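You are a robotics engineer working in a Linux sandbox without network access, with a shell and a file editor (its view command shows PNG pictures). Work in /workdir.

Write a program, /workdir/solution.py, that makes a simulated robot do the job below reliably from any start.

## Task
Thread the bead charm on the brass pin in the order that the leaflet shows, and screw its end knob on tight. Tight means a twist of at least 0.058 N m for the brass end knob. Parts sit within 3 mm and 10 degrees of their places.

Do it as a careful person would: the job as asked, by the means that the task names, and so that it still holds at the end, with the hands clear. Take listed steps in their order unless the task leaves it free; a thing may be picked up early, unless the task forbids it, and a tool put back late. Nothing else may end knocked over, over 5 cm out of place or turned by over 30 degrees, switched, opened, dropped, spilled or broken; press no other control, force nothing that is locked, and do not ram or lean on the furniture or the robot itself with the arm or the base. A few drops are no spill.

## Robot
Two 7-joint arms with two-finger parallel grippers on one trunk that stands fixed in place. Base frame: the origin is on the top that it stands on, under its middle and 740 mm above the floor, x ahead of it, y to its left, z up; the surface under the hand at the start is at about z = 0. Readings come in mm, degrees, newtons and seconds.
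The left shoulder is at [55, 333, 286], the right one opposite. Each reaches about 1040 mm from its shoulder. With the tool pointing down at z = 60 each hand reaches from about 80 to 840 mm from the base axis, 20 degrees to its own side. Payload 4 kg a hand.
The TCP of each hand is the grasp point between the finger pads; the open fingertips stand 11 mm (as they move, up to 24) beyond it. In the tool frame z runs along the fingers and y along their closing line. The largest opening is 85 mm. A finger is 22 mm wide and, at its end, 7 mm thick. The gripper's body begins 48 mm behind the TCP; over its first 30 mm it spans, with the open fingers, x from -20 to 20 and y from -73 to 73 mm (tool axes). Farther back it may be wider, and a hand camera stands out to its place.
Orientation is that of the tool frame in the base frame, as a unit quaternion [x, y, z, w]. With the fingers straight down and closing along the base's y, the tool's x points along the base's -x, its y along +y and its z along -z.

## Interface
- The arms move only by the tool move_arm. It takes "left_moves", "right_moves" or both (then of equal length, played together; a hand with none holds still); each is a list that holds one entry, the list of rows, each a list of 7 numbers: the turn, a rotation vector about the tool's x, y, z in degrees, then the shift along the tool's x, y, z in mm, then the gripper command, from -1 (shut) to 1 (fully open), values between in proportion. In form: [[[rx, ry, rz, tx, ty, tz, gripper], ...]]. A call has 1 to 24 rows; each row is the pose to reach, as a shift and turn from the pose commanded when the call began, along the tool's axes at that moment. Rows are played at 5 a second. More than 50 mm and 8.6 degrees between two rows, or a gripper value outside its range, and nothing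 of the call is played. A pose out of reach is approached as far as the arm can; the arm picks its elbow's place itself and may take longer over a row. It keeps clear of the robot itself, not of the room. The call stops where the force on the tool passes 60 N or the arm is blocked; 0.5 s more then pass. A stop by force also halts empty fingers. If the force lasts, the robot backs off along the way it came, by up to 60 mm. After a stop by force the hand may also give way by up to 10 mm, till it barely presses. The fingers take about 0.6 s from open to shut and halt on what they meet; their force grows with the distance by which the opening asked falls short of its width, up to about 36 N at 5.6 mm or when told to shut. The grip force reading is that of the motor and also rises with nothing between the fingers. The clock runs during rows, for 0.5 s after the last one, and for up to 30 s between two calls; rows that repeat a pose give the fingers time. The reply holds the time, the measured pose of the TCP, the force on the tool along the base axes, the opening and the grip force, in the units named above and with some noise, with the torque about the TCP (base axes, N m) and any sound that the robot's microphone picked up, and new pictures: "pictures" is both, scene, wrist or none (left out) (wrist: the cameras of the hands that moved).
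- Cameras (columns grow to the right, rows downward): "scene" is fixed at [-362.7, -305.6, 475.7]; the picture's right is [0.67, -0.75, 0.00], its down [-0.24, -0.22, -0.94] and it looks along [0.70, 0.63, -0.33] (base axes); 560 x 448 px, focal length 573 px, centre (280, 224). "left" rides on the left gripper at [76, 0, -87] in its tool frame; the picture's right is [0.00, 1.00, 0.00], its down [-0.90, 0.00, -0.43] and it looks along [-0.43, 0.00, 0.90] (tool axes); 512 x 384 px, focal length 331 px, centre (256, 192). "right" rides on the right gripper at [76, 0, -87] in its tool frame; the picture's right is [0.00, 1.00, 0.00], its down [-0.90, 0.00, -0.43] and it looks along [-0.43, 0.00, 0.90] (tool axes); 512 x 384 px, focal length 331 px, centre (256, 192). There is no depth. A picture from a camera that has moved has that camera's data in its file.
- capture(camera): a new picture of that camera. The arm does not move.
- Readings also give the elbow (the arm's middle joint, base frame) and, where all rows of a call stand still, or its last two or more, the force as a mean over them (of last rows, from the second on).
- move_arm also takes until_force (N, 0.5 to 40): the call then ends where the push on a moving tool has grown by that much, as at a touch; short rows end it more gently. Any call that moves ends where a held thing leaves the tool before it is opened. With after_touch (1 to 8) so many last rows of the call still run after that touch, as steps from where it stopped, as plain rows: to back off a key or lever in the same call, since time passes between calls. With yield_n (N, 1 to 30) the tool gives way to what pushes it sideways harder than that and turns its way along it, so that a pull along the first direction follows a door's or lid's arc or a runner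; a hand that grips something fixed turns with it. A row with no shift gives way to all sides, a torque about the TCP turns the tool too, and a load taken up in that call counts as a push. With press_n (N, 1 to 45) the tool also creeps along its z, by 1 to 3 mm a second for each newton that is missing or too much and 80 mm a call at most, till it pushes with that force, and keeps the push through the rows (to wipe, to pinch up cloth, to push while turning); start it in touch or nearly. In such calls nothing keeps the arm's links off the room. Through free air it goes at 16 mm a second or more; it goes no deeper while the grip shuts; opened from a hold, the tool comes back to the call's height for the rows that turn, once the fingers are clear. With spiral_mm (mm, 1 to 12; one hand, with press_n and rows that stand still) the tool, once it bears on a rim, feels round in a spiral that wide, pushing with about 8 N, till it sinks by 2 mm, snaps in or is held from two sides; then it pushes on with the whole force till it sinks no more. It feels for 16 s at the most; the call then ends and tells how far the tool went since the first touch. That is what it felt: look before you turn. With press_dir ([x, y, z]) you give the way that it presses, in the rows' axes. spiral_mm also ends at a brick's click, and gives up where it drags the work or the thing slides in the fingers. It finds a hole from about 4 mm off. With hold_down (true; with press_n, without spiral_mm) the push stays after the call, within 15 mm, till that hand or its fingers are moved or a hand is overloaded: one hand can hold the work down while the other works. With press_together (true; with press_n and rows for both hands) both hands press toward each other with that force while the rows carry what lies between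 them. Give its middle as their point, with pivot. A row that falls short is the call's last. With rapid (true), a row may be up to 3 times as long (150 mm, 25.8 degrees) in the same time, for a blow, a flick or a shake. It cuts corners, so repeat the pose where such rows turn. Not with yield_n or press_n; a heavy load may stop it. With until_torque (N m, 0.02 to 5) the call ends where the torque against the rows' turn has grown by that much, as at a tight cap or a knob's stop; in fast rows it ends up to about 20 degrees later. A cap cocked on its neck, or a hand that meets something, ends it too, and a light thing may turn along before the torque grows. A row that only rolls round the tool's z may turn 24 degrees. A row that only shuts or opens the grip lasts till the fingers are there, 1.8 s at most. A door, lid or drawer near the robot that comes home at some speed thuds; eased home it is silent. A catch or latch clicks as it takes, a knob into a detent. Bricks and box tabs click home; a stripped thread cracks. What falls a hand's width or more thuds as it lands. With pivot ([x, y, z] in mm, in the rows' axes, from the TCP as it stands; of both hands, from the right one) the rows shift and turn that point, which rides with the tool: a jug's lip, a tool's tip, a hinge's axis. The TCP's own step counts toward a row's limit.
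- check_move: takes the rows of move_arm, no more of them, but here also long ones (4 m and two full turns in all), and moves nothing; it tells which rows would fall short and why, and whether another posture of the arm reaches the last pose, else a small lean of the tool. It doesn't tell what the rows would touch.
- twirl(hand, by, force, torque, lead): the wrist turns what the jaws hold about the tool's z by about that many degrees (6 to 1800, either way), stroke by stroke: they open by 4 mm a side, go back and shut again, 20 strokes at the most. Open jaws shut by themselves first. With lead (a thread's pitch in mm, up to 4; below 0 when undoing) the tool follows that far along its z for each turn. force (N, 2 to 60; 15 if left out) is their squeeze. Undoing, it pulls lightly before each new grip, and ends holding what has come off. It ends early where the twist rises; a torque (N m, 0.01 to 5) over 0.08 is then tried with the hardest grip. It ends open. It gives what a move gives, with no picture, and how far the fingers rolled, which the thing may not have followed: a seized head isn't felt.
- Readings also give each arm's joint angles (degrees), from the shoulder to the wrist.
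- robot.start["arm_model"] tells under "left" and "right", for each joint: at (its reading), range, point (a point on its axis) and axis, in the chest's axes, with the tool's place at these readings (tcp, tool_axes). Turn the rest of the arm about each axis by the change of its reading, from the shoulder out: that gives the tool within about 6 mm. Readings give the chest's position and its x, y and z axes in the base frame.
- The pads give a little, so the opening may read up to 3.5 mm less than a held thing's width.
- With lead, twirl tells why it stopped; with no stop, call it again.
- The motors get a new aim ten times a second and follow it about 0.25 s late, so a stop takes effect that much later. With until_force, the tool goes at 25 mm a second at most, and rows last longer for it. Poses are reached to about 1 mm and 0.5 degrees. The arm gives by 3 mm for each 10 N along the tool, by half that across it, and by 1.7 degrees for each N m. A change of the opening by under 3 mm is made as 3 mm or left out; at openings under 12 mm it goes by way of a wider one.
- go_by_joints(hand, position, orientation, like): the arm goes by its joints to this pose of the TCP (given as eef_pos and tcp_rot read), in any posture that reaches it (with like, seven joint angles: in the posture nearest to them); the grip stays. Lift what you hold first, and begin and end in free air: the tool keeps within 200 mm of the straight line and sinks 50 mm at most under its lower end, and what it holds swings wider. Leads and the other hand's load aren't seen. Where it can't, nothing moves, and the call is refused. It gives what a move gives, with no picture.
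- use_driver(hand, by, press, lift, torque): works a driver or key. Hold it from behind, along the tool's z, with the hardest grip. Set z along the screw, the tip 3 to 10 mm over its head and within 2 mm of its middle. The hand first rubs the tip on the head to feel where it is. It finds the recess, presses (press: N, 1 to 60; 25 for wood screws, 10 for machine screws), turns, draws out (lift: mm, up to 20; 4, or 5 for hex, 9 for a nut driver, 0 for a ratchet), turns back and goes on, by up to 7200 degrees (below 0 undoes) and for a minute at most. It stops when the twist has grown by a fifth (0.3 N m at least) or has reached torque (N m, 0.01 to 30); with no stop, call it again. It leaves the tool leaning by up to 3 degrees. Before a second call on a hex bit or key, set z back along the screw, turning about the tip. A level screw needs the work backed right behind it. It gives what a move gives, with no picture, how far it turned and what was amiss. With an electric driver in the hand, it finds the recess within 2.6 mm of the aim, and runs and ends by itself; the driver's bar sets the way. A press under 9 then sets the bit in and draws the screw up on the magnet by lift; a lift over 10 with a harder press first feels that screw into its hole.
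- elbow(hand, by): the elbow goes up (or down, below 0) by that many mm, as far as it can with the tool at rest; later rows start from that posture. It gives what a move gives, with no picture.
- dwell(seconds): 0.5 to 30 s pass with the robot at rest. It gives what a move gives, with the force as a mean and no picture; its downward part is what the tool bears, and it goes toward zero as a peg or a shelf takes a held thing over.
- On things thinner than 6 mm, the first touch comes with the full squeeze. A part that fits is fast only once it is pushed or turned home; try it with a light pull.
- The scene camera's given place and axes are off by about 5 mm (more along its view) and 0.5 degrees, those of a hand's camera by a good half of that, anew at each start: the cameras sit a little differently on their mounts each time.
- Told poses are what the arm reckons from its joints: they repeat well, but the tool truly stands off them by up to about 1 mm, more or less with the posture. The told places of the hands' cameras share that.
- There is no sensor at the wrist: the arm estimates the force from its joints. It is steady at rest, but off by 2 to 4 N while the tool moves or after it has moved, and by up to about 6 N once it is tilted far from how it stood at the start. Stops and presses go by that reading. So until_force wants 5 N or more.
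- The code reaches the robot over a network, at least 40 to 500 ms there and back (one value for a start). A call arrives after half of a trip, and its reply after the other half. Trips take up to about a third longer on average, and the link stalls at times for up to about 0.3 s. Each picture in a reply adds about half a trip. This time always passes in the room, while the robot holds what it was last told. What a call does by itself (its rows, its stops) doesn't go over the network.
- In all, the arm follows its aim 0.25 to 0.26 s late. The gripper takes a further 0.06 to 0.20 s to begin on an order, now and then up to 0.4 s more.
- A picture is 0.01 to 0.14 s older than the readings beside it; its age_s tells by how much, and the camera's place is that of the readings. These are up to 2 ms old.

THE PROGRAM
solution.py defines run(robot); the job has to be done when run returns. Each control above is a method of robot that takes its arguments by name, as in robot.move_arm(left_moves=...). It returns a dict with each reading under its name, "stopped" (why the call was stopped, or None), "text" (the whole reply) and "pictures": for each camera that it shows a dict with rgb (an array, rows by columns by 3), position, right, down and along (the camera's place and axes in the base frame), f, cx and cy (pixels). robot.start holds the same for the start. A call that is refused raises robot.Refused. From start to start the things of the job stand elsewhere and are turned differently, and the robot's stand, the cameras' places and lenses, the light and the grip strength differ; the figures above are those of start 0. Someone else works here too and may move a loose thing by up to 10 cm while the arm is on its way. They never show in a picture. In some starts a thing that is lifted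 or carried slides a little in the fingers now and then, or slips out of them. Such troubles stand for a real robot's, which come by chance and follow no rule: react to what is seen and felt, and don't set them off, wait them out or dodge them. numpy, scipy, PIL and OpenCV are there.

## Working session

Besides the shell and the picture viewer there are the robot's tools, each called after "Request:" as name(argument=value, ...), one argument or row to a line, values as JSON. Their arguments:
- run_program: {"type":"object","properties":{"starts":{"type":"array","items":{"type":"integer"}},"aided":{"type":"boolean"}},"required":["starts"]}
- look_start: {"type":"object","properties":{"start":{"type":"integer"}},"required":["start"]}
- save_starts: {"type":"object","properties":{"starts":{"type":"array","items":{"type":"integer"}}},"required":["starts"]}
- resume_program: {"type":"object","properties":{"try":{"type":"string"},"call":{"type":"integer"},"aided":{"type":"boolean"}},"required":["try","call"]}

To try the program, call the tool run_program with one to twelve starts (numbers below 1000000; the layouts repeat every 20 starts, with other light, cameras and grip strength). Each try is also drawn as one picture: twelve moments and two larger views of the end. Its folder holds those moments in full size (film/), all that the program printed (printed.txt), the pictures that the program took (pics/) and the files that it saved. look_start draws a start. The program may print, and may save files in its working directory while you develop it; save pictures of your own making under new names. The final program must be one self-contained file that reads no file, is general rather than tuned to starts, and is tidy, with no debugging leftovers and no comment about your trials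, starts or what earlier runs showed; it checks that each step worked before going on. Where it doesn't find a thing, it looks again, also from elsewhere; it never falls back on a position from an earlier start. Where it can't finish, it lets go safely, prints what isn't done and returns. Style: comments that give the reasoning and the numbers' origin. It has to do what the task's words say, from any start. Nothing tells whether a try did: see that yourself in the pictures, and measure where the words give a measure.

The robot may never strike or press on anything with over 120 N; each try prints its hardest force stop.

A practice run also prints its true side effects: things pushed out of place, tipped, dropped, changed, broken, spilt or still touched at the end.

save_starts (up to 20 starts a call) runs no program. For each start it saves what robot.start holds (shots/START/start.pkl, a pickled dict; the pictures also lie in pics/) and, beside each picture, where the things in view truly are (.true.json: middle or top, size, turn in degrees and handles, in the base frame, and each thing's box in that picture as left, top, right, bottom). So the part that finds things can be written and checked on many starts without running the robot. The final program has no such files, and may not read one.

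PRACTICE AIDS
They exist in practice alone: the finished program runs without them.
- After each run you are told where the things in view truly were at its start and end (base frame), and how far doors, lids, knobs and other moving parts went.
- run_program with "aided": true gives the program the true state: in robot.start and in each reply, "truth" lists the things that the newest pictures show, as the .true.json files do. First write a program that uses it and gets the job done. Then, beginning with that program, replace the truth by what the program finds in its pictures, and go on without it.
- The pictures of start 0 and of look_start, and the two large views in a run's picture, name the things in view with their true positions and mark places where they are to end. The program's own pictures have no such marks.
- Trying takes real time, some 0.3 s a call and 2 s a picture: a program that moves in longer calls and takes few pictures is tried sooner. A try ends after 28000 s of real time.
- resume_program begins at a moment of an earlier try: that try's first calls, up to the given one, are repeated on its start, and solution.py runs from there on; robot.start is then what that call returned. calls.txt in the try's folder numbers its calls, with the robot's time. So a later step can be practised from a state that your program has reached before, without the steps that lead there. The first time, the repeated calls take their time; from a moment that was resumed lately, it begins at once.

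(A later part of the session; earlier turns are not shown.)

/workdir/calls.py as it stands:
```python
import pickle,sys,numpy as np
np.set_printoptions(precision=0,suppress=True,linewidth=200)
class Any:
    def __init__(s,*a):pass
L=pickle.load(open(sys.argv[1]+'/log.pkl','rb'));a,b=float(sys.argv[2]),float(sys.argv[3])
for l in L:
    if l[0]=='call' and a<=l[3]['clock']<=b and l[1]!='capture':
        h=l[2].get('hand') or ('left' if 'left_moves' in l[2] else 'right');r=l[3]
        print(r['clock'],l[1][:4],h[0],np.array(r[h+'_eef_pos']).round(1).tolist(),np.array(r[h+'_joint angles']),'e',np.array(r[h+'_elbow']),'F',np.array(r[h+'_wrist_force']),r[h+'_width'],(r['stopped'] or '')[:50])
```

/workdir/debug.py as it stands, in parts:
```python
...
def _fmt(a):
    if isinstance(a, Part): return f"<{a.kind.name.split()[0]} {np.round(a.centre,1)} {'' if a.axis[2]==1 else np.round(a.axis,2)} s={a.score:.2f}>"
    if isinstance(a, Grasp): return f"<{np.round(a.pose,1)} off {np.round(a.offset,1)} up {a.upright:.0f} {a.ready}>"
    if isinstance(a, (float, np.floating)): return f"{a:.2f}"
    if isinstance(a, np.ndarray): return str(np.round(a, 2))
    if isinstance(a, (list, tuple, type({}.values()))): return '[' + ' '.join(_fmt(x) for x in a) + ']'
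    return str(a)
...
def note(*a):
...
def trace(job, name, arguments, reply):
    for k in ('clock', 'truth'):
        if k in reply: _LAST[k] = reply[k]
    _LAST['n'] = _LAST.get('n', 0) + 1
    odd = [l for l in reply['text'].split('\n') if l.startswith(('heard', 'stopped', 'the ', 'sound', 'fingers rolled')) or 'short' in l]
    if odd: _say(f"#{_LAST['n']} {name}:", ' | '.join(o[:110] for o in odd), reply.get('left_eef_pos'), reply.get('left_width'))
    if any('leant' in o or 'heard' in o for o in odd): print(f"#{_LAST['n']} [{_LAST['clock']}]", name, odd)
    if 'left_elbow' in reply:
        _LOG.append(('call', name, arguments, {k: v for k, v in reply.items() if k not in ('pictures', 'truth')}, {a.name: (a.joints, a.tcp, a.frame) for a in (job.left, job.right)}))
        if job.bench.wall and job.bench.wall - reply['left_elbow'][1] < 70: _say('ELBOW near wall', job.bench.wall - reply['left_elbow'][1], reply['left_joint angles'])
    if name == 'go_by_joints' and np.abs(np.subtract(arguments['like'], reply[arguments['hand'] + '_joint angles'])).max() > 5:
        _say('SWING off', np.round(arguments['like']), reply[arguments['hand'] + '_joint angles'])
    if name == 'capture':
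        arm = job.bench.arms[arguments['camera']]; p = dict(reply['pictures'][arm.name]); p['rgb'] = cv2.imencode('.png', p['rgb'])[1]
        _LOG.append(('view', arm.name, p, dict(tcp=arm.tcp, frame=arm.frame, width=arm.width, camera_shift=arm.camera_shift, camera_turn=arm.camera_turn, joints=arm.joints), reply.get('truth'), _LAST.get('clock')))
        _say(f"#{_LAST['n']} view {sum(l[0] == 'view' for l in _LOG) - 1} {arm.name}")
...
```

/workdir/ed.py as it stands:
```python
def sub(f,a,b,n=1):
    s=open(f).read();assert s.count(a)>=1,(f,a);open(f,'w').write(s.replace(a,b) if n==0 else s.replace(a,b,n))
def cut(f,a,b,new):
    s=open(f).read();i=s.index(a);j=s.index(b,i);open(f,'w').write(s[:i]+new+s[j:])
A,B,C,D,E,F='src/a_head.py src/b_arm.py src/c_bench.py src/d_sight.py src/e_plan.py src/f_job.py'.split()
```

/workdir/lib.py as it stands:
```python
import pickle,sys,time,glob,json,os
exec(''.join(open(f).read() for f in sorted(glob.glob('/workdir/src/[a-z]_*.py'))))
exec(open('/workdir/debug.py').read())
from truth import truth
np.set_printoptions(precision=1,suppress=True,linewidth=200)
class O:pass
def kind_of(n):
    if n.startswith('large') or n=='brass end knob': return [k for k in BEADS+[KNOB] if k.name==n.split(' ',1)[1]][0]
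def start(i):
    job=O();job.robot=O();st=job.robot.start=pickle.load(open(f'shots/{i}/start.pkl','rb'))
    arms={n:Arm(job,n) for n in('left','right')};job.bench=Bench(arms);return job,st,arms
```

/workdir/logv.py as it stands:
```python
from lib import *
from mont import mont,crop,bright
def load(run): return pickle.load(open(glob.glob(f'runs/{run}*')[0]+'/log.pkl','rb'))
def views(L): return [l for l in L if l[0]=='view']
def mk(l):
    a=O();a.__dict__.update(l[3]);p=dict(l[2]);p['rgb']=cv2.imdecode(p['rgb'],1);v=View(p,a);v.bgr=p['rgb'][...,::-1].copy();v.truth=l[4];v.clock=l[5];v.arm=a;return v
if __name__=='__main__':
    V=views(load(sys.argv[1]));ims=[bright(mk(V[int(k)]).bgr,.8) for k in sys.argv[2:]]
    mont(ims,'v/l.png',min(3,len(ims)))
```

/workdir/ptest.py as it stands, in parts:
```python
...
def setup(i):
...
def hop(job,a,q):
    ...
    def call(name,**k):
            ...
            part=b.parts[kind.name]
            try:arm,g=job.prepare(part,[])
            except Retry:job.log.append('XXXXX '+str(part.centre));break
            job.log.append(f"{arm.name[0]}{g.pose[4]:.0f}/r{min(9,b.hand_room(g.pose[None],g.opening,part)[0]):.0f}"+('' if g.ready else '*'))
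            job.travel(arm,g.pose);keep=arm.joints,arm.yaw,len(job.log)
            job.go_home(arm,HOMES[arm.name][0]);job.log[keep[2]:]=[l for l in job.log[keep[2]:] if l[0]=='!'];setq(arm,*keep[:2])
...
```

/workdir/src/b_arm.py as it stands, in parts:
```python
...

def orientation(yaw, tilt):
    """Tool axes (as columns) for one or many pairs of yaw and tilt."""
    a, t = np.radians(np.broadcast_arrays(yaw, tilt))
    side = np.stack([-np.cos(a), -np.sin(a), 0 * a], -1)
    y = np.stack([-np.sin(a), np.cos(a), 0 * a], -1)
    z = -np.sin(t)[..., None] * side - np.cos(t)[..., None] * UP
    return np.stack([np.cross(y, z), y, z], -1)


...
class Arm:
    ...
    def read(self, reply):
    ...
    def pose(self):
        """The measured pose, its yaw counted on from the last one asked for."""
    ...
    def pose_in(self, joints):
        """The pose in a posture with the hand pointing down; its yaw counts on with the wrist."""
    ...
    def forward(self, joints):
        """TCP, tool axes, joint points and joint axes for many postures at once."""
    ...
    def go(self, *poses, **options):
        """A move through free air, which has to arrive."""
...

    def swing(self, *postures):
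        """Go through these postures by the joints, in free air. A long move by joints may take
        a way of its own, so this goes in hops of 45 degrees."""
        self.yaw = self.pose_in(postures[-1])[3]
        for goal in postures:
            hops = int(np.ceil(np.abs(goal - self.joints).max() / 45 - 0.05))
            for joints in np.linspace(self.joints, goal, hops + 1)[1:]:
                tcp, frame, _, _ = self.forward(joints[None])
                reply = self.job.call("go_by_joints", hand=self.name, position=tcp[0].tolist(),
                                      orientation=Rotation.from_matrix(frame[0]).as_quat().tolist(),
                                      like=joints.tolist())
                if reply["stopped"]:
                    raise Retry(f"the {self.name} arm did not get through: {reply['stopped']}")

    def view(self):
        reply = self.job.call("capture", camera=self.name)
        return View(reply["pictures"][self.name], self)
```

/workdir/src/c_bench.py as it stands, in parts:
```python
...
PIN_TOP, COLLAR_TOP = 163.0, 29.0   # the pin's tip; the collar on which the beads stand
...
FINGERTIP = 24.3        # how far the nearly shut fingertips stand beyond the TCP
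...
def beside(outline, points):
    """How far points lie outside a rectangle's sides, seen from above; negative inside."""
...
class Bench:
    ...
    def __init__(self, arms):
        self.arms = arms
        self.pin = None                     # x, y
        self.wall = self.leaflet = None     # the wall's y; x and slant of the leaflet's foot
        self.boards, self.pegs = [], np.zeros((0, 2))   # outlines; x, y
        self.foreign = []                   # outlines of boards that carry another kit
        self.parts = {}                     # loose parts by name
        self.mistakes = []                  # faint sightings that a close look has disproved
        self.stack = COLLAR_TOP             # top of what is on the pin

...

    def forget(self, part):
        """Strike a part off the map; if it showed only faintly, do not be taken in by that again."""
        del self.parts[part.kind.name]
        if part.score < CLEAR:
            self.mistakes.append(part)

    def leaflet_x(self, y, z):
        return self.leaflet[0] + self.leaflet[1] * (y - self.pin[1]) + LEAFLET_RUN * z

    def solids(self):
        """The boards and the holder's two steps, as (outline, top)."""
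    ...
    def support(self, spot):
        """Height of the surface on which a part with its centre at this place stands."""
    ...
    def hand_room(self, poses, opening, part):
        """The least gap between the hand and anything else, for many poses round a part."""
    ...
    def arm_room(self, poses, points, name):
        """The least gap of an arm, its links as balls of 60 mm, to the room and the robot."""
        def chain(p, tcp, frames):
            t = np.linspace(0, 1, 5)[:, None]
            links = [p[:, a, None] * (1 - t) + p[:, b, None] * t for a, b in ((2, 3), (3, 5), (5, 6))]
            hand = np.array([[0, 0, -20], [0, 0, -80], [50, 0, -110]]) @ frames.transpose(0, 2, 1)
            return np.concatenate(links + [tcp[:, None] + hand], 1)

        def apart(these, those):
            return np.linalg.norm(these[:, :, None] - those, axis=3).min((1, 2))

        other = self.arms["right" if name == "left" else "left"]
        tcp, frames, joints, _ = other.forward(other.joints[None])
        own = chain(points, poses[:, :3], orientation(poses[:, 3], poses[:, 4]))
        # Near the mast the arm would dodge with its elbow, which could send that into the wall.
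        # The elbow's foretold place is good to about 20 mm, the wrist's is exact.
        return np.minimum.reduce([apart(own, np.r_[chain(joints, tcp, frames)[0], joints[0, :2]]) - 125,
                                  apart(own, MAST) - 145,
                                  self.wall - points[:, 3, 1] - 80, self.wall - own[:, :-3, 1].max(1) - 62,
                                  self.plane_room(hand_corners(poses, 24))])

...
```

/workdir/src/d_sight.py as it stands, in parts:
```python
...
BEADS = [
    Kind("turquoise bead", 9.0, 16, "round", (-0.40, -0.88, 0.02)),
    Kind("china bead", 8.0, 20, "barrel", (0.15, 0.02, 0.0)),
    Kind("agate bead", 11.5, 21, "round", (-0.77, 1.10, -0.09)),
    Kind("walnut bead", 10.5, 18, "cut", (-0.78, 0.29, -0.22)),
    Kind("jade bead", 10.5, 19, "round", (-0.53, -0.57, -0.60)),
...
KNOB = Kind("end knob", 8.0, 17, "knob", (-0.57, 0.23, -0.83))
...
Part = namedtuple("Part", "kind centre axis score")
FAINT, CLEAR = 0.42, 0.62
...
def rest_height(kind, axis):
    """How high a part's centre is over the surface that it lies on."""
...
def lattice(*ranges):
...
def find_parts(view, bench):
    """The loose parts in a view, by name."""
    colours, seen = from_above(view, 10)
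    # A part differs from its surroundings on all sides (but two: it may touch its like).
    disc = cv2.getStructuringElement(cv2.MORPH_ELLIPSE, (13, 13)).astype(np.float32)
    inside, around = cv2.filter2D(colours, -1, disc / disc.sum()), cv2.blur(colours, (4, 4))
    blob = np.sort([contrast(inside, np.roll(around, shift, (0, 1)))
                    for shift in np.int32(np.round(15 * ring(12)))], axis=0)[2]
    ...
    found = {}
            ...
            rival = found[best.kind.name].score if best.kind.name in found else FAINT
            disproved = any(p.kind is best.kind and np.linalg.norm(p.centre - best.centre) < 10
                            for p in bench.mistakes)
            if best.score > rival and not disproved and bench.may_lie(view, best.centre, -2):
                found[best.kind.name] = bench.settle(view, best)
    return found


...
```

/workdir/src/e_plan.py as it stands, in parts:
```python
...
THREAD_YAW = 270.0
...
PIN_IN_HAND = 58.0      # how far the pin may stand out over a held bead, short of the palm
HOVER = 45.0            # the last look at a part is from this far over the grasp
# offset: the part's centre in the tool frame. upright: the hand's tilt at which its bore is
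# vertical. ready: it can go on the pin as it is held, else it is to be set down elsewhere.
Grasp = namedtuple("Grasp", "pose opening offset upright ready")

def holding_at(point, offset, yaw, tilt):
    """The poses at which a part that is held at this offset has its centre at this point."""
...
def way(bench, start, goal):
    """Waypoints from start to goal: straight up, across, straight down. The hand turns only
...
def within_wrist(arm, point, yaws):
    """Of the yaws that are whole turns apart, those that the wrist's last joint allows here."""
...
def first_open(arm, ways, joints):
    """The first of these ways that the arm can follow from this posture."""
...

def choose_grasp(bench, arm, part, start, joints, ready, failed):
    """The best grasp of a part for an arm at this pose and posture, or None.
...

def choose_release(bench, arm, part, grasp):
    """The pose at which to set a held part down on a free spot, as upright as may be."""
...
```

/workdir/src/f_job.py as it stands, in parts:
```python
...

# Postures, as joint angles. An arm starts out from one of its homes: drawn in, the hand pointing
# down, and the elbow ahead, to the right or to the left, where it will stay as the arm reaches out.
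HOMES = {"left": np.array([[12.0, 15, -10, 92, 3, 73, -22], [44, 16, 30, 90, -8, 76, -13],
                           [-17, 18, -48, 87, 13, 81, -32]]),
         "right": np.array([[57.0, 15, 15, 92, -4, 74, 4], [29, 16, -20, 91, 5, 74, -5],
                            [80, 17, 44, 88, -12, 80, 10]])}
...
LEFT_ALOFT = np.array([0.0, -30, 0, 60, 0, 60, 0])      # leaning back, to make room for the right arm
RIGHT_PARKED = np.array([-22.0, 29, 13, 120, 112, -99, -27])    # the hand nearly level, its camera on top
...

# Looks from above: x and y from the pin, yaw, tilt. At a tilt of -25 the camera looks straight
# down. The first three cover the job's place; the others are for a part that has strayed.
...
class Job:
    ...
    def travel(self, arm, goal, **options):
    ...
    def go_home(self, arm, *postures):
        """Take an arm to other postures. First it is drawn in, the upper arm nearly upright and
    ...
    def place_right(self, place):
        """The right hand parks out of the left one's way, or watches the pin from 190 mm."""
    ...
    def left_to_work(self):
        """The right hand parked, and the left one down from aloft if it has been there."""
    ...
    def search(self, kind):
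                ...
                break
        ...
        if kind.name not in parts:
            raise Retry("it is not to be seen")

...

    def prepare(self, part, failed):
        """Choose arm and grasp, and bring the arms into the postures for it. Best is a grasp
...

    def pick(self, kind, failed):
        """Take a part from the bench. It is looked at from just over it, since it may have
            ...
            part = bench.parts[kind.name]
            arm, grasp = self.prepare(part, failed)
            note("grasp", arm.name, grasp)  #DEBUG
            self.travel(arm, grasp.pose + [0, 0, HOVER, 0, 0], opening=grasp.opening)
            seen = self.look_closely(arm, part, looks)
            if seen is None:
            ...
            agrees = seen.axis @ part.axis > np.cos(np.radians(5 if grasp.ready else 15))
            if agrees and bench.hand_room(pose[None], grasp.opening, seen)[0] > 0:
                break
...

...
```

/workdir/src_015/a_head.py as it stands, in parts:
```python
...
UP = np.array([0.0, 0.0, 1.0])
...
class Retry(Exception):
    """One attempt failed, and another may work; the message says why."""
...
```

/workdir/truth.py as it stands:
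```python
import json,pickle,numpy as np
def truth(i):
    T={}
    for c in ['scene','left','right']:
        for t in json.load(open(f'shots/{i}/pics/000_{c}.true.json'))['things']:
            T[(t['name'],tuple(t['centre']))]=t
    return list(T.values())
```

```bash
cd /workdir && cat > dead.py <<'E'
from ptest import *
import lib
def best(job,part,ready=False):
    out={}
    def fo(arm,ways,joints): return 0
    lib_first=choose_grasp.__globals__['first_open'];choose_grasp.__globals__['first_open']=fo
    g=choose_grasp(job.bench,job.left,part,np.array([300,200,300,180,0.]),HOMES['left'][0],ready,[])
    choose_grasp.__globals__['first_open']=lib_first
    return g
if __name__=='__main__':
  job=setup(6);b=job.bench;b.parts={};b.stack=141;kind=BEADS[int(sys.argv[1])] if sys.argv[1]!='7' else KNOB
  for dy in range(0,-72,-4):
    row=''
    for dx in range(0,64,4):
        c=np.array([*(b.pin+[dx,dy]),0.]);c[2]=b.support(c)+kind.height/2
        inside=any(top>b.support(c) and beside(o,c)<kind.radius-0.6 for o,top in b.solids()) or np.hypot(dx,dy)<20
        if inside: row+='   #';continue
        p=Part(kind,c,UP,1);g=best(job,p)
        row+='   X' if g is None else f'{min(9,b.hand_room(g.pose[None],g.opening,p)[0]):4.0f}'
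    print(f'{dy:4}',row,flush=True)
E
python3 dead.py 6
```

```text
   0    #   #   #   #   #   1   2   #   X   X   3   7   6   7   9   7
  -4    #   #   #   #   #   1   2   #   X   X   3   7   6   7   9   9
  -8    #   #   #   #   #   1   2   #   X   X   3   7   6   7   9   9
 -12    #   #   #   #   X   1   1   #   X   X   3   7   6   7   9   8
 -16    #   #   #   X   1   2   2   #   X   X   3   7   6   7   6   8
 -20    1   1   1   1   2   2   6   #   X   X   3   7   6   7   6   7
 -24    2   2   2   1   2   6   6   #   X   1   3   7   6   8   8   8
 -28    4   3   3   4   7   7   7   #   X   1   1   7   6   9   8   7
 -32    6   6   6   8   7   8   9   #   X   1   1   6   6   7   8   9
 -36    #   #   #   #   #   #   #   #   X   3   3   3   6   7   9   9
 -40    #   #   #   #   #   #   #   #   1   4   7   7   7   7   7   7
 -44    X   X   X   X   1   2   4   #   3   3   3   8   8   9   7   9
 -48    1   1   1   1   2   2   6   #   3   7   7   7   8   9   8   7
 -52    #   #   #   #   #   #   #   #   2   3   6   6   6   7   7   7
 -56    #   #   #   #   #   #   #   #   5   4   5   4   5   6   7   7
 -60    4   4   4   4   3   5   5   4   5   5   5   5   4   6   8   9
 -64    7   7   7   7   2   3   5   5   5   5   4   4   6   6   6   8
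 -68    4   4   4   4   4   4   4   4   4   6   6   6   6   7   7   7
```

```bash
cd /workdir && python3 calls.py runs/019_start26 478 575 | cut -c1-150; grep -n -i refus runs/019_start26/calls.txt; python3 logv.py 019_start22 5 6 7 8 13 14
```

```text
479.5 move l [311.9, 242.9, 72.4] [ 22.  26.   8. 129. -11.  35.  -5.] e [236. 265. 663.] F [ 1.  1. -0.] 25.9 
488.2 move l [312.2, 243.5, 225.2] [ 25.   7.  10. 116.  -4.  66. -12.] e [112. 312. 703.] F [ 3.  2. -1.] 25.9 
490.1 go_b l [411.2, 198.9, 299.2] [ 28.  10.   8.  97.   0.  73. -13.] e [128. 300. 700.] F [ 2.  2. -2.] 25.9 
492.0 go_b l [408.2, 203.1, 299.4] [ 10.  10. -10.  97.   0.  73.  -0.] e [132. 322. 700.] F [ 1.  1. -2.] 25.9 
495.7 go_b l [315.8, 328.9, 922.7] [  0. -30.   0.  60.   0.  60.  -0.] e [-151.  337.  650.] F [-2.  3.  4.] 25.9 
500.5 go_b l [409.9, 200.9, 298.2] [16. 10. -4. 97.  0. 73. -1.] e [131. 315. 700.] F [ 4.  0. -1.] 25.9 
502.6 go_b l [408.0, 203.2, 300.2] [ 11.  10.  -9.  97.   0.  73. -22.] e [130. 322. 701.] F [ 3.  2. -2.] 25.9 
504.0 go_b l [444.0, 192.8, 292.8] [ 12.  15. -10.  92.   3.  74. -22.] e [168. 312. 692.] F [ 1.  3. -1.] 25.9 
508.4 move l [330.1, 280.2, 329.1] [  17.    4.  -18.  104.   22.   87. -129.] e [ 87. 328. 706.] F [ 2.  1. -2.] 85.1 
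513.1 move l [331.4, 280.9, 329.9] [ 30. -22.   6. 124.  15.  56. -30.] e [-76. 415. 675.] F [1. 1. 0.] 85.1 
516.3 go_b l [411.3, 199.8, 298.1] [ 29.  10.  10.  97.  -0.  73. -30.] e [127. 299. 700.] F [ 2.  2. -0.] 85.1 
518.4 go_b l [408.2, 203.3, 299.5] [11. 10. -9. 97. -0. 73. -8.] e [131. 322. 700.] F [ 3.  1. -1.] 85.1 
521.0 go_b l [338.6, 228.7, 328.2] [-22. -23. -34. 121.  -9.  54.  -9.] e [-96. 274. 673.] F [2. 1. 1.] 85.1 
525.2 move l [330.4, 280.9, 330.1] [  8.  -3.  24. 111. -23.  80. 111.] e [ 40. 339. 706.] F [ 2.  1. -1.] 85.1 
544.3 move l [312.5, 244.2, 71.2] [ 10.  27.  -7. 129.   1.  34. -18.] e [248. 301. 661.] F [1. 2. 1.] 26.3 
551.2 move l [312.4, 244.1, 225.9] [  8.   8.  -8. 116.  -2.  66. -15.] e [116. 328. 703.] F [ 1.  2. -1.] 26.3 
553.1 go_b l [409.0, 202.5, 299.4] [ 10.  10. -10.  97.   0.  73. -15.] e [133. 322. 700.] F [ 1.  2. -1.] 26.3 
554.9 go_b l [407.9, 203.2, 299.5] [  9.  10. -11.  97.   0.  73.  -0.] e [132. 324. 700.] F [ 2.  2. -0.] 26.3 
558.0 go_b l [316.3, 328.6, 923.0] [ -0. -30.   0.  60.  -0.  60.   0.] e [-150.  334.  650.] F [-1.  4.  2.] 26.3 
563.9 go_b l [410.2, 201.0, 298.6] [20. 10. -0. 97.  0. 73.  0.] e [131. 310. 700.] F [3. 1. 0.] 26.3 
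566.0 go_b l [407.7, 203.2, 300.0] [ 10.  10. -10.  97.  -0.  73. -22.] e [130. 323. 701.] F [ 1.  1. -1.] 26.3 
567.3 go_b l [444.3, 192.3, 292.4] [ 12.  15. -10.  92.   3.  73. -22.] e [168. 312. 692.] F [ 2.  3. -1.] 26.3 
571.6 move l [331.0, 282.2, 329.5] [  17.    4.  -18.  104.   22.   87. -128.] e [ 88. 328. 706.] F [ 2.  0. -2.] 85.1 
```

View /workdir/v/l.png

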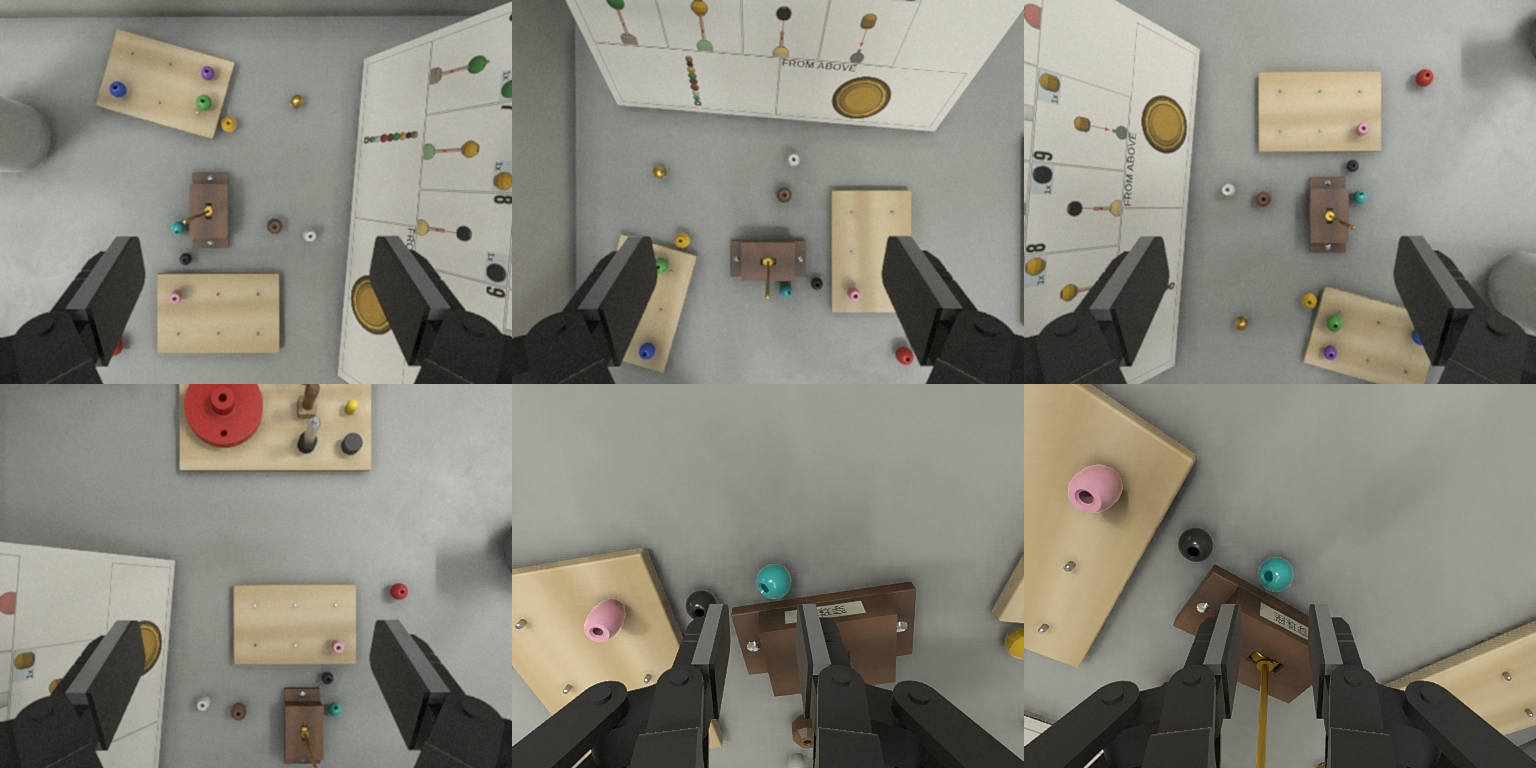

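```bash
cd /workdir && python3 - <<'E'
from ed import *
# ---- planning
sub(E,'''# vertical. ready: it can go on the pin as it is held, else it is to be set down elsewhere.
Grasp = namedtuple("Grasp", "pose opening offset upright ready")''','''# vertical. room: the hand's least gap to anything else. ready: the part can go on the pin as
# it is held; else it is to be set down elsewhere first.
Grasp = namedtuple("Grasp", "pose opening offset upright room ready")''')
cut(E,"def choose_grasp(","def choose_release(",'''def find_grasps(bench, arm, part, ready, failed):
    """The grasps of a part for which the hand has room, or nearly, the best one first.
    failed lists the poses that did not work on it."""
    kind, axis = part.kind, part.axis
    yaws = within_wrist(arm, part.centre, np.degrees(np.arctan2(axis[1], axis[0])) + np.arange(0, 360, 10))
    # A part that is only to be moved may be taken anywhere across the pads' width.
    yaw, tilt, shift = lattice(yaws, np.arange(-50.0, 41, 5), [0] if ready else [-7, -3.5, 0, 3.5, 7]).reshape(-1, 3).T
    level = orientation(yaw, 0)
    upright = tilt - np.degrees(np.arctan2(level[..., 0] @ axis, axis[2]))
    upright = (upright + 180) % 360 - 180 if kind is KNOB else (upright + 90) % 180 - 90
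    skew = np.abs(level[..., 1] @ axis)
    upright = np.where(skew < 0.7, upright, tilt)       # held by its ends, it cannot be righted

    # The pads' lowest corner stays 1.7 mm over the support. The more the hand leans, the
    # nearer to that corner the part has to lie, both across the pad and along it (bite).
    below = rest_height(kind, axis) - 1.7
    sin, cos = np.sin(np.radians(tilt)), np.cos(np.radians(tilt))
    usual = np.sign(tilt) * np.minimum(11 - below / (np.abs(sin) + cos), 0.4 * np.abs(tilt))
    shift = usual if ready else shift
    bite = (below - 11 * np.abs(sin) + shift * sin) / cos
    offset = np.c_[shift, 0 * bite, FINGERTIP - bite]
    poses = holding_at(part.centre, offset, yaw, tilt)
    opening = 2 * (kind.radius if axis[2] == 1 else max(kind.radius, kind.height / 2)) + 9

    failures = sum((np.abs((yaw - pose[3] + 90) % 180 - 90) < 25) & (np.abs(tilt - pose[4]) < 15)
                   for pose in failed if np.linalg.norm(pose[:2] - part.centre[:2]) < 25)
    cost = np.abs(tilt) / 10 + np.abs(shift - usual) / 2 + np.abs(yaw - arm.yaw) / 250 + 5 * failures
    fits = (bite > 1.9) & (failures < 2)
    if not ready:
        cost += np.abs(upright - np.clip(upright, -45, 35)) / 3 + 40 * skew
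    elif kind is KNOB:      # the wrist can only twirl it about the tool's own axis
        fits &= (tilt == 0) & (axis[2] == 1)
    else:                   # a bore that leans by over 50 degrees is not seen well enough
        fits &= (upright >= -5) & (upright <= 36) & (skew < 0.03) & (axis[2] > 0.64)
    room = np.full(len(poses), -9.0)
    if fits.any():
        room[fits] = bench.hand_room(poses[fits], opening, part)
    cost += 0.7 * np.maximum(7 - room, 0) + 5 * np.maximum(-room, 0)
    return [Grasp(poses[k], opening, offset[k], upright[k], room[k], ready)
            for k in np.argsort(cost) if room[k] > -2]


def first_in_reach(bench, arm, kind, grasps, start, joints):
    """The first of these grasps that the arm gets to from this pose and posture, and on from
    there to the pin if it is meant for that; None if there is none."""
    if not grasps:
        return None
    poses, _, offsets, uprights, _, ready = map(np.array, zip(*grasps[:400]))
    ways = way(bench, start, poses)
    if ready[0]:
        low = np.append(bench.pin, max(PIN_TOP - PIN_IN_HAND, bench.stack + kind.height / 2))
        at_pin = holding_at(low, offsets, THREAD_YAW, uprights)
        ways = np.concatenate([ways, way(bench, poses, at_pin)], 1)
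        if kind is KNOB:
            ways = np.concatenate([ways, at_pin[:, None] - [0, 0, 0, 180, 0]], 1)
    k = first_open(arm, ways, joints)
    return None if k is None else grasps[k]


''')
cut(F,"    def prepare(","    def pick(",'''    def choose(self, part, failed):
        """The arm, the home that it has to start from if any, and the grasp. Best is one by the
        left hand that is fit for the pin; else either hand has to move the part first. The last
        resort is a grasp that leaves no room, since the hand feels its way down anyway."""
        bench, left, right = self.bench, self.left, self.right
        at_work = left if left.tcp[2] < 500 else None if self.right_at else right
        choices = [(left, True), (left, False)]
        choices.insert(0 if at_work is right else 2, (right, False))
        tight = []

        def lists():
            for arm, ready in choices:
                grasps = find_grasps(bench, arm, part, ready, failed)
                tight.append((arm, [g for g in grasps if g.room <= 0.5 and not ready]))
                yield arm, [g for g in grasps if g.room > 0.5]
            yield from tight

        for arm, grasps in lists():
            for home in [None] * (arm is at_work) + list(HOMES[arm.name]):
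                start = (arm.pose, arm.joints) if home is None else (arm.pose_in(home), home)
                grasp = first_in_reach(bench, arm, part.kind, grasps, *start)
                if grasp:
                    return arm, home, grasp
        bench.forget(part)
        raise Retry("neither hand can get at it")

    def hover(self, part, failed):
        """Choose arm and grasp, get the other arm out of the way, and go just over the part."""
        arm, home, grasp = self.choose(part, failed)
        note("grasp", arm.name, home, grasp)  #DEBUG
        if arm is self.left:
            self.left_to_work()
        elif self.left.tcp[2] < 500:
            self.place_right("park")
            self.go_home(self.left, LEFT_ALOFT)
        if home is not None:
            self.go_home(arm, home)
        self.travel(arm, grasp.pose + [0, 0, HOVER, 0, 0], opening=grasp.opening)
        return arm, grasp

''')
sub(F,'''            arm, grasp = self.prepare(part, failed)
            note("grasp", arm.name, grasp)  #DEBUG
            self.travel(arm, grasp.pose + [0, 0, HOVER, 0, 0], opening=grasp.opening)
''','''            arm, grasp = self.hover(part, failed)
''')
sub(F,"bench.hand_room(pose[None], grasp.opening, seen)[0] > 0:","bench.hand_room(pose[None], grasp.opening, seen)[0] > min(0, grasp.room - 0.7):")
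# ---- the other arm is always at its resting posture
sub(C,'''        other = self.arms["right" if name == "left" else "left"]
        tcp, frames, joints, _ = other.forward(other.joints[None])
''','''        # While one arm works, the other one is out of its way.
        other, resting = ("right", RIGHT_PARKED) if name == "left" else ("left", LEFT_ALOFT)
        tcp, frames, joints, _ = self.arms[other].forward(resting[None])
''')
s=open(F).read();i=s.index("# Postures, as joint angles");j=s.index("# Looks from above");blk=s[i:j];open(F,'w').write(s[:i]+s[j:])
sub(B,"def orientation(","@@@def orientation(");sub(B,"\n@@@","\n"+blk+"\n")
# ---- mistakes
cut(C,"    def forget(","    def leaflet_x(",'''    def forget(self, part):
        """Strike a part off the map. A faint sighting is disproved by that, and a clear one by
        the second time, since the first time the part may just have been moved."""
        del self.parts[part.kind.name]
        self.mistakes += [part] * (1 if part.score > CLEAR else 2)

    def is_disproved(self, part):
        return sum(p.kind is part.kind and np.linalg.norm(p.centre - part.centre) < 10 for p in self.mistakes) > 1

''')
sub(C,"# faint sightings that a close look has disproved","# sightings that led nowhere")
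sub(D,"""            disproved = any(p.kind is best.kind and np.linalg.norm(p.centre - best.centre) < 10
                            for p in bench.mistakes)
            if best.score > rival and not disproved and""","""            if best.score > rival and not bench.is_disproved(best) and""")
sub(F,'''            raise Retry("it is not to be seen")''','''            self.bench.mistakes.clear()
            raise Retry("it is not to be seen")''')
# ---- hops
cut(B,"    def swing(","    def view(",'''    def hop(self, joints, splits=2):
        """One move by the joints to a posture nearby; if no way is found, by way of the middle."""
        tcp, frame, _, _ = self.forward(joints[None])
        try:
            reply = self.job.call("go_by_joints", hand=self.name, position=tcp[0].tolist(),
                                  orientation=Rotation.from_matrix(frame[0]).as_quat().tolist(),
                                  like=joints.tolist())
        except Retry:
            if not splits:
                raise
            self.hop((self.joints + joints) / 2, splits - 1)
            return self.hop(joints, splits - 1)
        if reply["stopped"]:
            raise Retry(f"the {self.name} arm did not get through: {reply['stopped']}")

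    def swing(self, *postures):
        """Go through these postures by the joints, in free air. A long move by joints may take
        a way of its own, so this goes in hops of about 45 degrees."""
        self.yaw = self.pose_in(postures[-1])[3]
        for goal in postures:
            hops = int(np.ceil(np.abs(goal - self.joints).max() / 45 - 0.05))
            for joints in np.linspace(self.joints, goal, hops + 1)[1:]:
                self.hop(joints)

''')
sub('debug.py',"up {a.upright:.0f} {a.ready}","up {a.upright:.0f} room {a.room:.1f} {a.ready}")
sub('debug.py',"    if name == 'go_by_joints' and np.abs","    if name == 'go_by_joints' and abs(arguments['like'][1]) > 6 and np.abs")
sub('ptest.py',"job.prepare(part,[])","job.hover(part,[])");sub('ptest.py',"job.travel(arm,g.pose);","arm.go(g.pose);")
cut('dead.py',"def best(","if __name__",'''def best(job,part):
    g=find_grasps(job.bench,job.left,part,False,[]);return max(g,key=lambda g:g.room) if g else None
''')
E
sed -n 1,22p src/b_arm.py; (python3 dead.py 6 > v/d.txt &  python3 ptest.py $(seq 0 19) > v/p1.txt 2>&1; wait); cat v/d.txt; cat v/p1.txt | grep -v -E "^\[0\]" | sed 's/ s[lr]/./g'
```

```text
# ----------------------------------------------------------------------------- arms
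# A hand's pose is (x, y, z, yaw, tilt), with the closing line always level. At yaw 0
# the camera is on the -x side; a positive tilt leans the hand over to the camera's side.

# Postures, as joint angles. An arm starts out from one of its homes: drawn in, the hand pointing
# down, and the elbow ahead, to the right or to the left, where it will stay as the arm reaches out.
HOMES = {"left": np.array([[12.0, 15, -10, 92, 3, 73, -22], [44, 16, 30, 90, -8, 76, -13],
                           [-17, 18, -48, 87, 13, 81, -32]]),
         "right": np.array([[57.0, 15, 15, 92, -4, 74, 4], [29, 16, -20, 91, 5, 74, -5],
                            [80, 17, 44, 88, -12, 80, 10]])}
LEFT_LOOKING = np.array([-23.0, -23, -34, 121, -10, 54, -8])    # leaning back, away from the wall
LEFT_ALOFT = np.array([0.0, -30, 0, 60, 0, 60, 0])      # leaning back, to make room for the right arm
RIGHT_PARKED = np.array([-22.0, 29, 13, 120, 112, -99, -27])    # the hand nearly level, its camera on top
RIGHT_TURNING = np.array([0.0, 0, 0, 125, 20, 0, 20])   # on the way there: wrist straight, arm drawn in


def orientation(yaw, tilt):
    """Tool axes (as columns) for one or many pairs of yaw and tilt."""
    a, t = np.radians(np.broadcast_arrays(yaw, tilt))
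    side = np.stack([-np.cos(a), -np.sin(a), 0 * a], -1)
    y = np.stack([-np.sin(a), np.cos(a), 0 * a], -1)
   0    #   #   #   #   #   1   4   #   X  -2   2   6   9   9   9   9
  -4    #   #   #   #   #   1   4   #   X  -2   2   6   9   9   9   9
  -8    #   #   #   #   #   2   4   #   X  -2   2   6   9   9   9   9
 -12    #   #   #   #   0   3   4   #   X  -2   2   6   9   9   9   9
 -16    #   #   #   0   1   4   6   #   X  -1   2   6   9   9   9   9
 -20    1   1   2   3   4   5   9   #   X  -1   2   6   9   9   9   9
 -24    4   4   4   4   6   9   9   #  -1   1   3   7   9   9   9   9
 -28    6   6   6   7   9   9   9   #  -1   1   4   8   9   9   9   9
 -32    9   9   9   9   9   9   9   #  -1   1   5   9   9   9   9   9
 -36    #   #   #   #   #   #   #   #   3   4   5   9   9   9   9   9
 -40    #   #   #   #   #   #   #   #   3   7   8   9   9   9   9   9
 -44   -0  -0  -0   0   2   4   6   #   5   7   9   9   9   9   9   9
 -48    4   4   4   4   5   6   7   #   6   7   9   9   9   9   9   9
 -52    #   #   #   #   #   #   #   #   5   7   7   7   8   8   9   9
 -56    #   #   #   #   #   #   #   #   6   6   6   6   7   8   9   9
 -60    5   5   5   5   5   6   7   7   7   7   7   7   7   8   9   9
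 -64    7   7   7   7   7   7   7   7   7   7   7   7   7   8   9   9
 -68    6   6   6   6   6   6   6   6   6   6   6   6   6   8   8   9
0 111 | tur l5/r9 | chi..... l20/r9 | aga l0/r9 | wal l-5/r1* l0/r9 | jad l10/r6 | amb l20/r9 | obs l25/r9 | end l0/r9   11111111 11s
1 111 | tur l0/r7 | chi l20/r9 | aga l0/r9 | wal l0/r8 | jad l0/r9 | amb l25/r9 | obs.... l25/r2 | end l0/r9.....   11111111 5s
2 111 | tur........... r20/r5*............ l0/r9 | chi l0/r9 | aga l0/r9 | wal l0/r9 | jad l0/r9 | amb l0/r9 | obs l10/r5 | end l0/r9   11111111 8s
3 111 | tur l0/r9 | chi l0/r9 | aga l0/r9 | wal l20/r9 | jad l0/r9 | amb l25/r4 | obs l0/r9 | end l15/r9* l0/r9...   11111111 8s
4 111 | tur l0/r9 | chi l0/r9 | aga l30/r8* l0/r8 | wal l0/r9 | jad l10/r2* l0/r8 | amb..... l20/r1 | obs l0/r8 | end l0/r9.....   11111111 9s
5 111 | tur l5/r9 | chi l15/r8 | aga l5/r1 | wal l15/r9 | jad l25/r1 | amb l25/r9 | obs l0/r9 | end l20/r3* l0/r9   11111111 6s
6 111 | tur l35/r1 | chi l25/r3 !handwall5 | aga l20/r9 | wal l15/r9 | jad l0/r8 | amb l0/r9 | obs l10/r6* l0/r9 | end l0/r9...   11111111 6s
7 111 | tur l0/r9 | chi l0/r9 | aga l20/r7 | wal l15/r9 | jad l0/r9 | amb l0/r7 | obs l20/r6 | end l0/r9.....   11111111 6s
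8 !handwall15 111 | tur l0/r9 | chi l10/r6 | aga l0/r9 | wal l0/r9 | jad l0/r9 | amb l0/r9 | obs l25/r9 | end..... l0/r9.....   11111111 6s
9 111 | tur l10/r5 | chi l0/r9 | aga l15/r7 | wal l0/r7 | jad l0/r9 | amb l0/r9 | obs l0/r8 | end l0/r9.....   11111111 5s
10 !handwall11 111 | tur l0/r9 | chi..... l5/r4 | aga l0/r9 | wal l0/r9 | jad l25/r9 | amb l0/r9 | obs l0/r9 | end l25/r3* l0/r9.....   11111111 6s
11 111 | tur l0/r9 | chi l30/r2 | aga l0/r7 | wal l0/r9 | jad l25/r9 | amb l0/r9 | obs l0/r9 | end l0/r9.....   11111111 5s
12 111 | tur l0/r8 | chi l0/r9 | aga l0/r9 | wal l0/r9 | jad l0/r9 | amb l0/r9 | obs l0/r9 | end l-10/r7* l0/r9.....   11111111 8s
13 111 | tur l10/r9 | chi l0/r9 | aga l0/r9 | wal l35/r9 | jad l0/r8 | amb l0/r9 | obs l0/r7 | end l0/r9   11111111 7s
14 111 | tur l0/r9 | chi..... l35/r5 | aga l0/r9 | wal l0/r8 | jad l30/r8* l0/r9 | amb l0/r9 | obs l25/r1 | end l0/r8.....   11111111 6s
15 !handwall1 111 | tur l0/r7 | chi l25/r9 | aga l15/r9 | wal l0/r9 | jad l0/r9 | amb l0/r9 | obs l5/r2 | end..... l0/r9.....   11111111 5s
16 111 | tur l0/r9 | chi l0/r9 | aga l0/r9 | wal l20/r9* l0/r9 | jad l10/r9 | amb l0/r9 | obs..... l0/r9 | end l0/r7......   11111111 11s
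17 111 | tur l15/r9 | chi l0/r9 | aga l0/r9 | wal l0/r8 | jad l30/r9 | amb l0/r9 | obs l5/r9 | end l10/r9* l0/r9...   11111111 7s
18 !handwall7 111 | tur l20/r9 | chi.... l20/r8 | aga l0/r7 | wal l0/r9 | jad l0/r8 | amb l0/r9 | obs..... l20/r8 | end l10/r8* l0/r9...   11111111 8s
19 111 | tur l0/r9 | chi l0/r9 | aga l0/r9 | wal l20/r9 | jad l0/r9 | amb l10/r7 | obs l25/r9 | end l10/r7* l0/r9.....   11111111 7s
```

```bash
cd /workdir && ls && wc -l src/* && cat build.py && cat debug.py
```

```text
bt.py
build.py
calib.pkl
calib1.py
calls.py
cam.py
colstat.py
dead.py
debug.py
ed.py
explib.py
kt.py
kv.py
lib.py
logv.py
mast.py
mont.py
neg.py
obstest.py
pics
plantest.py
ptest.py
runs
s2.py
seeds.py
shots
simik.py
solution.py
src
src_015
st.py
start0
stest.py
t1.py
truth.py
v
vtest.py
why.py
why2.py
why3.py
why4.py
x1.py
x2.py
x3.py
xres.py
   25 src/a_head.py
  174 src/b_arm.py
  190 src/c_bench.py
  414 src/d_sight.py
  132 src/e_plan.py
  493 src/f_job.py
 1428 total
import glob,sys
s=''.join(open(f).read().rstrip('\n')+'\n\n\n' for f in sorted(glob.glob('/workdir/src/[a-z]_*.py'))).rstrip('\n')+'\n'
if 'final' in sys.argv: s=''.join(l for l in s.splitlines(True) if '#DEBUG' not in l)
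else:
    s+=open('/workdir/debug.py').read()
    for f in sys.argv[1:]: s+=open(f).read()
open('/workdir/solution.py','w').write(s);compile(s,'s','exec');print(len(s.splitlines()),'lines')


import pickle as _pickle, time as _time
np.set_printoptions(precision=2, suppress=True, linewidth=250)
_LOG = []; _LAST = {}
def _fmt(a):
    if isinstance(a, Part): return f"<{a.kind.name.split()[0]} {np.round(a.centre,1)} {'' if a.axis[2]==1 else np.round(a.axis,2)} s={a.score:.2f}>"
    if isinstance(a, Grasp): return f"<{np.round(a.pose,1)} off {np.round(a.offset,1)} up {a.upright:.0f} room {a.room:.1f} {a.ready}>"
    if isinstance(a, (float, np.floating)): return f"{a:.2f}"
    if isinstance(a, np.ndarray): return str(np.round(a, 2))
    if isinstance(a, (list, tuple, type({}.values()))): return '[' + ' '.join(_fmt(x) for x in a) + ']'
    return str(a)
_OUT = open('notes.txt', 'w') if 'lib' not in __name__ else None
def _say(*a):
    print(f"[{_LAST.get('clock',0):.0f}]", *a, file=_OUT, flush=True)
def note(*a):
    _say(*map(_fmt, a))
    for x in a:
        if isinstance(x, list) and x and isinstance(x[0], Part): _LAST['kind'] = x[0].kind.name
    if a[0] in ('close', 'met', 'on pin') and 'truth' in _LAST and 'kind' in _LAST:
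        _say('      truth', [(t['centre'], t.get('tilt')) for t in _LAST['truth'] if t['name'].endswith(_LAST['kind'])])
    _LOG.append(('note', a[0], ' '.join(map(_fmt, a))))
def trace(job, name, arguments, reply):
    for k in ('clock', 'truth'):
        if k in reply: _LAST[k] = reply[k]
    _LAST['n'] = _LAST.get('n', 0) + 1
    odd = [l for l in reply['text'].split('\n') if l.startswith(('heard', 'stopped', 'the ', 'sound', 'fingers rolled')) or 'short' in l]
    if odd: _say(f"#{_LAST['n']} {name}:", ' | '.join(o[:110] for o in odd), reply.get('left_eef_pos'), reply.get('left_width'))
    if any('leant' in o or 'heard' in o for o in odd): print(f"#{_LAST['n']} [{_LAST['clock']}]", name, odd)
    if 'left_elbow' in reply:
        _LOG.append(('call', name, arguments, {k: v for k, v in reply.items() if k not in ('pictures', 'truth')}, {a.name: (a.joints, a.tcp, a.frame) for a in (job.left, job.right)}))
        if job.bench.wall and job.bench.wall - reply['left_elbow'][1] < 70: _say('ELBOW near wall', job.bench.wall - reply['left_elbow'][1], reply['left_joint angles'])
    if name == 'go_by_joints' and abs(arguments['like'][1]) > 6 and np.abs(np.subtract(arguments['like'], reply[arguments['hand'] + '_joint angles'])).max() > 5:
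        _say('SWING off', np.round(arguments['like']), reply[arguments['hand'] + '_joint angles'])
    if name == 'capture':
        arm = job.bench.arms[arguments['camera']]; p = dict(reply['pictures'][arm.name]); p['rgb'] = cv2.imencode('.png', p['rgb'])[1]
        _LOG.append(('view', arm.name, p, dict(tcp=arm.tcp, frame=arm.frame, width=arm.width, camera_shift=arm.camera_shift, camera_turn=arm.camera_turn, joints=arm.joints), reply.get('truth'), _LAST.get('clock')))
        _say(f"#{_LAST['n']} view {sum(l[0] == 'view' for l in _LOG) - 1} {arm.name}")
def dump():
    _pickle.dump(_LOG, open('log.pkl', 'wb')); _say('cpu', _time.process_time())
_run = run
def run(robot):
    try: _run(robot)
    finally: dump()
```

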